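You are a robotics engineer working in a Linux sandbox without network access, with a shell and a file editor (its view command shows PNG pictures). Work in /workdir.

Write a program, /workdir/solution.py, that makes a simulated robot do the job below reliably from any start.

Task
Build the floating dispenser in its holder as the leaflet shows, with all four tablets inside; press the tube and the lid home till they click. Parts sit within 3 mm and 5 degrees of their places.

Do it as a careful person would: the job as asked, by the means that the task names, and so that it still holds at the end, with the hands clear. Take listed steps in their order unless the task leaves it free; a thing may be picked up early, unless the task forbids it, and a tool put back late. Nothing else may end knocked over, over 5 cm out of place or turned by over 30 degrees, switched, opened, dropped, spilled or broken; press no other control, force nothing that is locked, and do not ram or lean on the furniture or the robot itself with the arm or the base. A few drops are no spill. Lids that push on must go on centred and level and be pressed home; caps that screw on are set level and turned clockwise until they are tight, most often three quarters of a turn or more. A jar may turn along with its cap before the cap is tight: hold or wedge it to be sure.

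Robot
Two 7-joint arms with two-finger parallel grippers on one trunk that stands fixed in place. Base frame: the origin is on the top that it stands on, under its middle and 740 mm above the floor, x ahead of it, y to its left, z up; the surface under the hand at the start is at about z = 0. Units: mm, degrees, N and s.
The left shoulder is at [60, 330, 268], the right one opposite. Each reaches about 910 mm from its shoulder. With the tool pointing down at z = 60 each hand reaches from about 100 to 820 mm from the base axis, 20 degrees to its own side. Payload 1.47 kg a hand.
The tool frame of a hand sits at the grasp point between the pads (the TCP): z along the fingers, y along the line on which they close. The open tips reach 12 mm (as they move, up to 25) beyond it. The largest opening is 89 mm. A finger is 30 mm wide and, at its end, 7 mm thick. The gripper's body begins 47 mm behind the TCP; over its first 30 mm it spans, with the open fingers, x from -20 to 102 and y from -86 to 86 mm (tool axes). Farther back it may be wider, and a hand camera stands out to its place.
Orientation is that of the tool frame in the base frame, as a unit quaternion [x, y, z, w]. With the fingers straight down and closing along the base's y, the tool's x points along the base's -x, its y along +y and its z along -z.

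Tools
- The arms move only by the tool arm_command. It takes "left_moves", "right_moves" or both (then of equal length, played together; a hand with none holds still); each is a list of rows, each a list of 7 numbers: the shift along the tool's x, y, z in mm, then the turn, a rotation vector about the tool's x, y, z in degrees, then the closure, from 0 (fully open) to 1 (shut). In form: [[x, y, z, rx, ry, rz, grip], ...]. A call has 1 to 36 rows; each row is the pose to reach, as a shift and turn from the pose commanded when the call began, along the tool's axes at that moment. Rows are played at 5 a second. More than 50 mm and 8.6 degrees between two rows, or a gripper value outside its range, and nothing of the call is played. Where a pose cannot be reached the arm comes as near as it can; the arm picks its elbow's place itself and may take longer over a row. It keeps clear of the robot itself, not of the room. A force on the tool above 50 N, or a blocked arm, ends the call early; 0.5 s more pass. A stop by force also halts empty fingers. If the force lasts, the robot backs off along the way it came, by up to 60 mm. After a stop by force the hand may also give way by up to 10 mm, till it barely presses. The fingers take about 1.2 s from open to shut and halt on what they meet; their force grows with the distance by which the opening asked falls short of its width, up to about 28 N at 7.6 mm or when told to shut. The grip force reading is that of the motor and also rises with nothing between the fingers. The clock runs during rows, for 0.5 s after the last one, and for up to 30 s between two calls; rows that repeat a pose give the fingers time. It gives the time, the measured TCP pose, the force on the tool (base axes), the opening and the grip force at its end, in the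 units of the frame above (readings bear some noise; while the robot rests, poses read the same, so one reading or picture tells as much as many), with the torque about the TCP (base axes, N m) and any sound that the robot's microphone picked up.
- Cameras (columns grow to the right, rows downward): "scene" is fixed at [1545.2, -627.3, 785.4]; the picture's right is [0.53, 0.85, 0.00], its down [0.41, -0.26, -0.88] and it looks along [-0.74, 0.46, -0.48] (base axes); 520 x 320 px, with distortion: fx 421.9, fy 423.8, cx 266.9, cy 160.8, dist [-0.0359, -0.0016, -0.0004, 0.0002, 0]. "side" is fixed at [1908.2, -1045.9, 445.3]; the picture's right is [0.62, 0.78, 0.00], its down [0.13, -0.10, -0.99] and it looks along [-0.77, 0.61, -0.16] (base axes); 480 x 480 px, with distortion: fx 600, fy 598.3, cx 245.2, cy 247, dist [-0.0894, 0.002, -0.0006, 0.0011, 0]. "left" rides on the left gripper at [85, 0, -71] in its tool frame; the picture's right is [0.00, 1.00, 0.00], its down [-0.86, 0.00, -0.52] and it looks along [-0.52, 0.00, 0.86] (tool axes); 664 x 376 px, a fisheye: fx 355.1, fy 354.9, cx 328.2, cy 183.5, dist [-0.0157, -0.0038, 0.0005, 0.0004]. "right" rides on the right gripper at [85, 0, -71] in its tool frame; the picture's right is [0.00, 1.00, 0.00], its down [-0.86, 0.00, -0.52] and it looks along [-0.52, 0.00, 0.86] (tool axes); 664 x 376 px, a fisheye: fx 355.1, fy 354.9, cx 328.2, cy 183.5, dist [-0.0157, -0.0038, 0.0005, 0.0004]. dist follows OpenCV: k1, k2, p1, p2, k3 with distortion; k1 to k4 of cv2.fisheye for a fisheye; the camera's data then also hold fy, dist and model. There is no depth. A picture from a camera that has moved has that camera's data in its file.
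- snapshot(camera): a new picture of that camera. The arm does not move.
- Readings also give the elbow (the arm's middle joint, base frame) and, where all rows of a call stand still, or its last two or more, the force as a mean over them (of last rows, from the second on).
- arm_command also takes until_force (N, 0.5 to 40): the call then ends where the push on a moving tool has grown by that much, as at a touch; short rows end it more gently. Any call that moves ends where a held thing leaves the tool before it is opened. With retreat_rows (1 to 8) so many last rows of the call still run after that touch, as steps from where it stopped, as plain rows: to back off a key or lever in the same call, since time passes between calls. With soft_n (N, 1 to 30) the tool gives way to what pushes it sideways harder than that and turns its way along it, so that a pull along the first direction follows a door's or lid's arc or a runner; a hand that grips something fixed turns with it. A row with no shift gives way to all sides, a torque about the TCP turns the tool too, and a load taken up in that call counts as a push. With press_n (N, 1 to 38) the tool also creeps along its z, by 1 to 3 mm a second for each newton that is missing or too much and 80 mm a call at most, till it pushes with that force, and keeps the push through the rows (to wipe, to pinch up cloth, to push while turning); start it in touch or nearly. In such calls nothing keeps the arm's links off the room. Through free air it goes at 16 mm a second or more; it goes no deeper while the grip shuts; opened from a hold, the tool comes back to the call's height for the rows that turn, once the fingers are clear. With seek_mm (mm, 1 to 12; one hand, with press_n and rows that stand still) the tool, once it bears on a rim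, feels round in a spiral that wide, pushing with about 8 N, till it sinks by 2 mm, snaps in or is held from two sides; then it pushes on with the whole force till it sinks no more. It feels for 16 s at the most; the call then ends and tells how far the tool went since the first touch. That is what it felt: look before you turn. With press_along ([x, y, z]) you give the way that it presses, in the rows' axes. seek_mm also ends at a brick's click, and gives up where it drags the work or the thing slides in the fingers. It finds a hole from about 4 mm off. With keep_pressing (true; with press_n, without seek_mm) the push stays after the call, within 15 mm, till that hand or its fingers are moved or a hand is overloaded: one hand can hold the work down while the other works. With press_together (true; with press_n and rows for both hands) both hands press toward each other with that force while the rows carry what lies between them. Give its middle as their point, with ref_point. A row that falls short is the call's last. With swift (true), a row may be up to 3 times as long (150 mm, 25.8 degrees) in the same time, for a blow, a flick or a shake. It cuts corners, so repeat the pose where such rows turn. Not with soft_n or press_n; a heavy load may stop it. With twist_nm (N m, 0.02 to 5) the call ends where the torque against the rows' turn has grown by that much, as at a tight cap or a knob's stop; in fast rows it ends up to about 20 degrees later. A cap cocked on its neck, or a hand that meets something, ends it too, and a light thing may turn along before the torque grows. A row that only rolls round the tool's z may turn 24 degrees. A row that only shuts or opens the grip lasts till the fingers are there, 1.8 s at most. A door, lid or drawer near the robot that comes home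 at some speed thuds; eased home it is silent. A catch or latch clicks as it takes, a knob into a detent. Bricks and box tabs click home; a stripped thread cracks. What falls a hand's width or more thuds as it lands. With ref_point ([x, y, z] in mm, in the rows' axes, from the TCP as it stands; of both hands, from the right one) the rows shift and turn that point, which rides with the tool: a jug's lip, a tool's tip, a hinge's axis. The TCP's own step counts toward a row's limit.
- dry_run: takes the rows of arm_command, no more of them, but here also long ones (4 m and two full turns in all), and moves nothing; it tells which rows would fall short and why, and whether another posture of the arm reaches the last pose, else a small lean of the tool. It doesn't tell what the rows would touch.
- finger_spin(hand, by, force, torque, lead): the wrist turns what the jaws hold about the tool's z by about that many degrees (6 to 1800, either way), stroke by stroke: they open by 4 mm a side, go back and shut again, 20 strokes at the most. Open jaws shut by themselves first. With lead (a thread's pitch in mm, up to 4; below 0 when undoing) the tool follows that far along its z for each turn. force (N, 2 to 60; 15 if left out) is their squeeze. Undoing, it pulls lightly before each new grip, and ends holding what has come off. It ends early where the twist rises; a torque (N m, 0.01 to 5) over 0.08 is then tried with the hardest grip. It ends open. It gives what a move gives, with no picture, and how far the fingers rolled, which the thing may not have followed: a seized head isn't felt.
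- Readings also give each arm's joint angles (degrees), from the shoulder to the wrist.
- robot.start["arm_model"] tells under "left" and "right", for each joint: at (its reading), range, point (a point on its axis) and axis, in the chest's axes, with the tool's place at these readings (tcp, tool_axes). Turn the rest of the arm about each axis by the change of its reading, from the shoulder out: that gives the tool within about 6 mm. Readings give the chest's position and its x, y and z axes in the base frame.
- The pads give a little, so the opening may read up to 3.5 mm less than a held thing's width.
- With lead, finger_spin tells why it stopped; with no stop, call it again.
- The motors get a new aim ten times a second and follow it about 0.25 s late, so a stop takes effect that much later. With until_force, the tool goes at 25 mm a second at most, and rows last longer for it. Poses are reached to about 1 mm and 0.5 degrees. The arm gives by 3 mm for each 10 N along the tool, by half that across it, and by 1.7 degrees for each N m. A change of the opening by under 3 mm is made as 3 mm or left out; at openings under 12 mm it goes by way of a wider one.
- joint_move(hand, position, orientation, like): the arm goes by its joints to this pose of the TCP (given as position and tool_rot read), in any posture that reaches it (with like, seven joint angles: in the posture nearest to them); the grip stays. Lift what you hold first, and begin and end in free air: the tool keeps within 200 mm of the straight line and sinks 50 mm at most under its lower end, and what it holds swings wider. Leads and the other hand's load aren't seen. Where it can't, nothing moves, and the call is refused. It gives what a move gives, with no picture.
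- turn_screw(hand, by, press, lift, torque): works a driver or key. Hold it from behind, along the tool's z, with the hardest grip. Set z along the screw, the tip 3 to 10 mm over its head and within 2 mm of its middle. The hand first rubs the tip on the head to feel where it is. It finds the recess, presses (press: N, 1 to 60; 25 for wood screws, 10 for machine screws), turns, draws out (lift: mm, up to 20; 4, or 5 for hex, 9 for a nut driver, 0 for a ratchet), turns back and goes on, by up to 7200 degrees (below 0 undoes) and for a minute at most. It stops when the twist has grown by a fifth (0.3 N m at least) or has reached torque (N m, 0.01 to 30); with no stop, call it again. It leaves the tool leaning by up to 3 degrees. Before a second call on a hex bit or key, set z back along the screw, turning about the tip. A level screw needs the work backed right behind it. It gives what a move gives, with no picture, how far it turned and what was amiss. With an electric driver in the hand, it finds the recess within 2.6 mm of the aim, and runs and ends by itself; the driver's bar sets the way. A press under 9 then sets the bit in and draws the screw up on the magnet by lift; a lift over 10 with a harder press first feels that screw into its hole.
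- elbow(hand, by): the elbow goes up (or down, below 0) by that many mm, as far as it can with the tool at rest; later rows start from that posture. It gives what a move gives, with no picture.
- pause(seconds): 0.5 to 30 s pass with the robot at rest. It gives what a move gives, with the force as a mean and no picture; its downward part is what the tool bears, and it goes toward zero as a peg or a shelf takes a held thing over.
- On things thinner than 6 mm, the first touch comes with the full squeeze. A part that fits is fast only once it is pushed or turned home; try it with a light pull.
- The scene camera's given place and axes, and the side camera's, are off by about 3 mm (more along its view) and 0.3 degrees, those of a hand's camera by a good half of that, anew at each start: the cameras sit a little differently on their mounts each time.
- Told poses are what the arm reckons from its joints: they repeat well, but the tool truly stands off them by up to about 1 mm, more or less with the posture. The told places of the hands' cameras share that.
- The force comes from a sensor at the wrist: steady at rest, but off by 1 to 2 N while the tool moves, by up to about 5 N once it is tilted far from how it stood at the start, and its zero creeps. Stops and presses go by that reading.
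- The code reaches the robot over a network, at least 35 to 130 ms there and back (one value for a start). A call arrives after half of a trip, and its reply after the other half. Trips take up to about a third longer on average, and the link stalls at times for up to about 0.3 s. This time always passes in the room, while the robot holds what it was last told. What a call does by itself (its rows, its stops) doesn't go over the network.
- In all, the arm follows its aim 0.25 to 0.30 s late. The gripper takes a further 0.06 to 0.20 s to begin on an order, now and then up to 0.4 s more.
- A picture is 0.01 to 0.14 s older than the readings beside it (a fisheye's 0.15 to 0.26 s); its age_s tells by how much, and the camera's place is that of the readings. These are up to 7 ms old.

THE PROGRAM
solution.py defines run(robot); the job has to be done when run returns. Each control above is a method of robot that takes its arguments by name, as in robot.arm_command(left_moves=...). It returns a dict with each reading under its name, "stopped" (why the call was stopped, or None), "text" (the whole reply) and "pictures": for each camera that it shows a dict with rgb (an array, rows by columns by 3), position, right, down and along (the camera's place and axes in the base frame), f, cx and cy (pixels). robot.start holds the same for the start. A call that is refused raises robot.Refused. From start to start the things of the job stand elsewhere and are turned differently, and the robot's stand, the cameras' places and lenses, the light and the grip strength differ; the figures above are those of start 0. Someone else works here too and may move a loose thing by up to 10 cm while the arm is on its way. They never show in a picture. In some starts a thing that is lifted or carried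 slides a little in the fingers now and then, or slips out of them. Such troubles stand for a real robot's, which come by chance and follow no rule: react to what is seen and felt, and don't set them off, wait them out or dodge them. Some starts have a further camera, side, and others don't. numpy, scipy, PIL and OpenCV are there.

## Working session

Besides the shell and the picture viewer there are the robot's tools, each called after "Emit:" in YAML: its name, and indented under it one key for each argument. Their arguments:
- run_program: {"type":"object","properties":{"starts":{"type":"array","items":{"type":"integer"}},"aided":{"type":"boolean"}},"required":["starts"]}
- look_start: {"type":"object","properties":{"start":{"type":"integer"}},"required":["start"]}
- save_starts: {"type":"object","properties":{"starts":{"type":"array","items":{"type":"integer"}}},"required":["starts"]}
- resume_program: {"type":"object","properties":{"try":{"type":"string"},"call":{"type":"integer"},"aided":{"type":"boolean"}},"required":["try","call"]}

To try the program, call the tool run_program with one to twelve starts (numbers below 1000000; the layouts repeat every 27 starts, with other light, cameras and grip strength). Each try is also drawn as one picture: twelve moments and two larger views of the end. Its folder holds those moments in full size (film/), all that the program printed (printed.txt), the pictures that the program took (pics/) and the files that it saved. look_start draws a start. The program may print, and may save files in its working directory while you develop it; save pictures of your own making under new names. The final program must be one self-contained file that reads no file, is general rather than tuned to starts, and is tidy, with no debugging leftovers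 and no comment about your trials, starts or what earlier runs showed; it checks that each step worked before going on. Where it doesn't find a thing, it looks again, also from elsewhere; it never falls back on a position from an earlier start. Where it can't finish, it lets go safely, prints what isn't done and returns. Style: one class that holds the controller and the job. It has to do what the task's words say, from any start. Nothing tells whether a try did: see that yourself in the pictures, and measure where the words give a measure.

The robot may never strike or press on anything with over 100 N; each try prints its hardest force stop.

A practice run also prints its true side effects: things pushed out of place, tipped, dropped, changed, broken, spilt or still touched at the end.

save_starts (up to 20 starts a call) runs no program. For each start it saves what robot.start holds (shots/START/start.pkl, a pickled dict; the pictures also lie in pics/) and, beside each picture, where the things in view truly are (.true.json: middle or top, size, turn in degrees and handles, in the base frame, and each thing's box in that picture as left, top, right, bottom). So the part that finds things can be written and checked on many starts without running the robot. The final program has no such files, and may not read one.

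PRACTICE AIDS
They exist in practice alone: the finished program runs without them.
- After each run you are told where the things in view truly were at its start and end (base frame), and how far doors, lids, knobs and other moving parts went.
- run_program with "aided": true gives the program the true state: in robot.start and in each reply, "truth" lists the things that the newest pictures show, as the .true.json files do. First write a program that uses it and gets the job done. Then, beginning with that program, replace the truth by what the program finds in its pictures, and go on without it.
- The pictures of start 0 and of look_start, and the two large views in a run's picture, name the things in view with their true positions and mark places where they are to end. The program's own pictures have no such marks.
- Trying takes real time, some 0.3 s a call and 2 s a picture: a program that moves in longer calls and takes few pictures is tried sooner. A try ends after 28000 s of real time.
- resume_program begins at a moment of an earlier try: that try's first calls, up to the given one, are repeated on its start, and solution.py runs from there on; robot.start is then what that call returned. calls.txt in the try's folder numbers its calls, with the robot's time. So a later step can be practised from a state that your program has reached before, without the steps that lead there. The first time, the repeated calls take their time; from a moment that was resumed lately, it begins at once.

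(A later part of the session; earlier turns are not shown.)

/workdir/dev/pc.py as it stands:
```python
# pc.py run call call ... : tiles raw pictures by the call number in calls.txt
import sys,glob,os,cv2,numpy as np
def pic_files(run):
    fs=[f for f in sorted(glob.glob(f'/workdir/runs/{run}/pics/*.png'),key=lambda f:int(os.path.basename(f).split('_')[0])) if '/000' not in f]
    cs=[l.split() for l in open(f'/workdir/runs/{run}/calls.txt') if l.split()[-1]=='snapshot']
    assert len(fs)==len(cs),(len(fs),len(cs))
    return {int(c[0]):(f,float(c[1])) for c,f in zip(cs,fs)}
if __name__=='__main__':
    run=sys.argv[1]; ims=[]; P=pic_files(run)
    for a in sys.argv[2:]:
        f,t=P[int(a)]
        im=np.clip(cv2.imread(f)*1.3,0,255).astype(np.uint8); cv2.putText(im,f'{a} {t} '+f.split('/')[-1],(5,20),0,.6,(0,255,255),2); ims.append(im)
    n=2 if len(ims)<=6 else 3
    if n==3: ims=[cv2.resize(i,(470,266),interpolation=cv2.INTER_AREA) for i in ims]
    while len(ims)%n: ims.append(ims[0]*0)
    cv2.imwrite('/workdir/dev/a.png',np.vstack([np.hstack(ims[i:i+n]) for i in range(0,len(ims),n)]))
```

View /workdir/runs/079_start242/film.png

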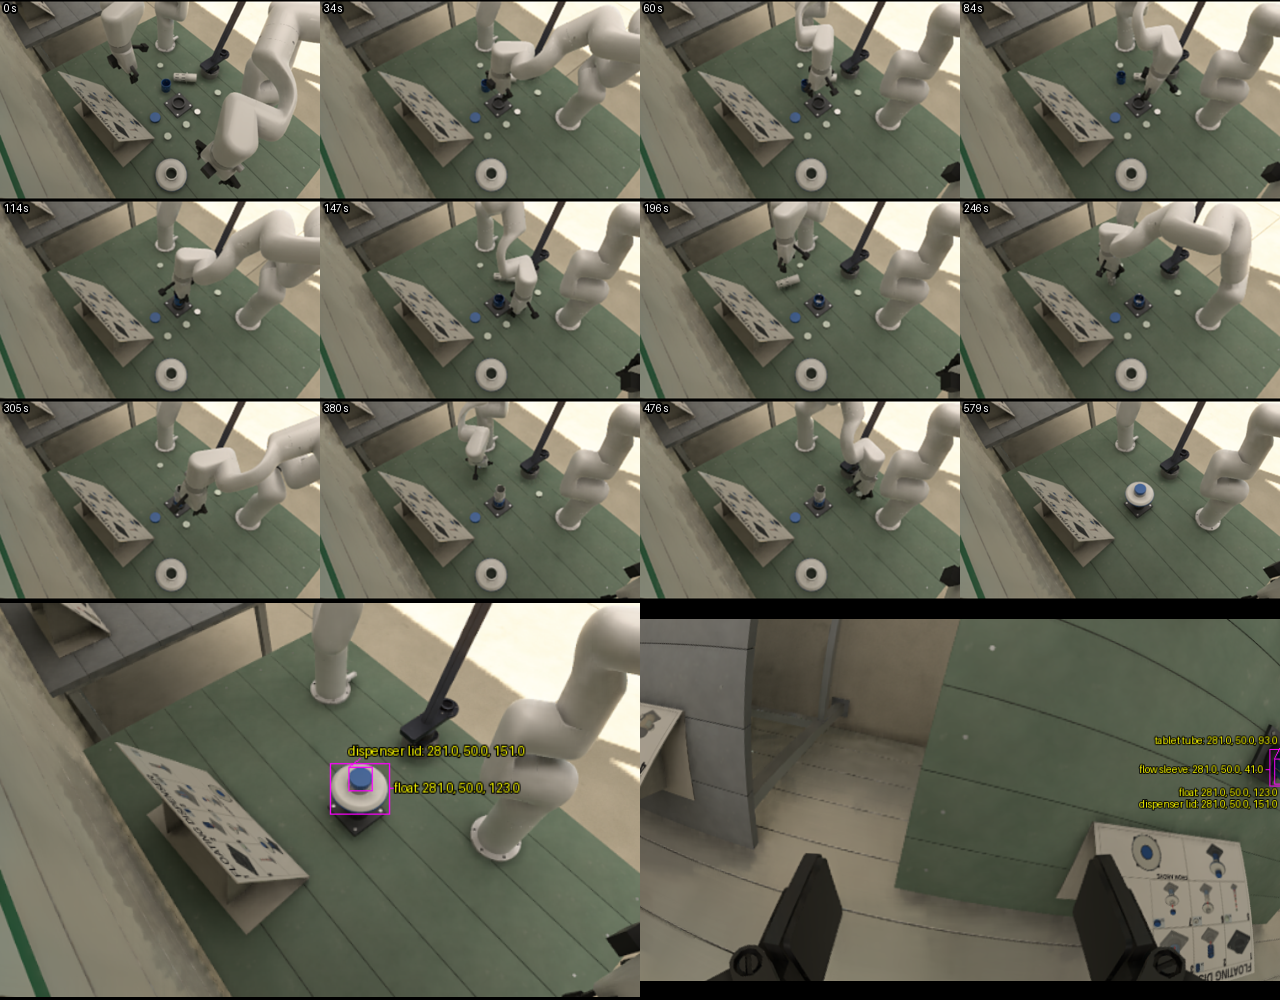

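```bash
cd /workdir && awk '$4=="snapshot" && $2>135 && $2<200' runs/079_start242/calls.txt
```

```text
80 139.0 s snapshot
82 142.0 s snapshot
87 150.8 s snapshot
89 152.3 s snapshot
100 164.7 s snapshot
102 167.9 s snapshot
105 173.6 s snapshot
110 182.6 s snapshot
112 184.9 s snapshot
119 197.1 s snapshot
```

```bash
cd /workdir && python dev/pc.py 079_start242 87 89 100 102
```

```text
(no output)
```

View /workdir/dev/a.png

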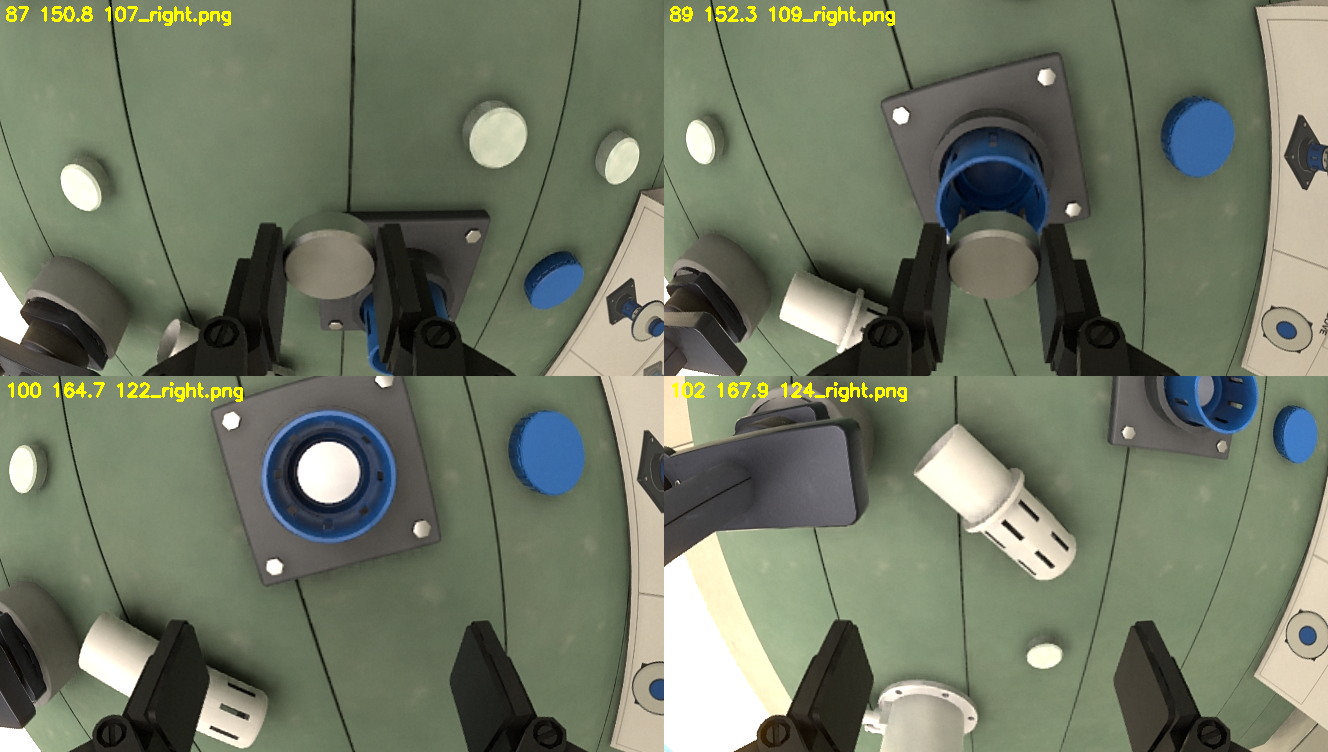

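```bash
cd /workdir && cmp solution.py runs/079_start253/solution.py && cmp solution.py /tmp/final_B.py && echo "identical to tested"; grep -nE "^(import|from|class|def run)" solution.py; grep -nE "\bopen\(|imread|imwrite|pickle|np\.(load|save)|truth|debug|TODO" solution.py; grep -n "print(" solution.py; sed -n 1,25p solution.py; for r in runs/071_* runs/072_* runs/079_*; do cmp -s solution.py $r/solution.py || echo "differs $r"; done; echo slips $(grep -l "slipped" runs/071_*/printed.txt runs/072_*/printed.txt runs/079_*/printed.txt | wc -l) empty $(grep -l "fingers closed to" runs/071_*/printed.txt runs/072_*/printed.txt runs/079_*/printed.txt | wc -l) done $(grep -l "^Done" runs/071_*/printed.txt runs/072_*/printed.txt runs/079_*/printed.txt | wc -l)
```

```text
identical to tested
6:from itertools import islice
7:from types import SimpleNamespace
9:import cv2
10:import numpy as np
11:from scipy import ndimage
12:from scipy.optimize import least_squares
13:from scipy.spatial.transform import Rotation
1162:class Setback(Exception):
1166:class Cramped(Setback):
1170:class HeldUp(Setback):
1174:class DispenserBuilder:
2161:def run(robot):
1203:        print(f"{self.readings['clock']:6.1f} s  {text}")
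2154:            print(f"Stopped: {setback}.")
2158:        print("Not done: " + "; ".join(undone) + "." if undone else "Done: the dispenser is built.")
"""Builds the floating dispenser in its holder, in the leaflet's order: flow sleeve, ballast
weight, tablet tube (pressed home), four tablets, float, lid (pressed home).

Units are mm, degrees and N; positions are in the robot's base frame unless told otherwise.
"""
from itertools import islice
from types import SimpleNamespace

import cv2
import numpy as np
from scipy import ndimage
from scipy.optimize import least_squares
from scipy.spatial.transform import Rotation

# ------------------------------------------------------------------------------------------
# The robot
# ------------------------------------------------------------------------------------------
HANDS = ("left", "right")
SIDE = {"left": 1, "right": -1}
OTHER = {"left": "right", "right": "left"}
UP = np.array([0.0, 0.0, 1.0])
TOOL_DOWN = np.diag([-1.0, 1.0, -1.0])
FULL_OPENING = 89.0
CAMERA_PLACE = np.array([85.0, 0.0, -71.0])
CAMERA_PITCH = 31.1
slips 13 empty 8 done 35
```

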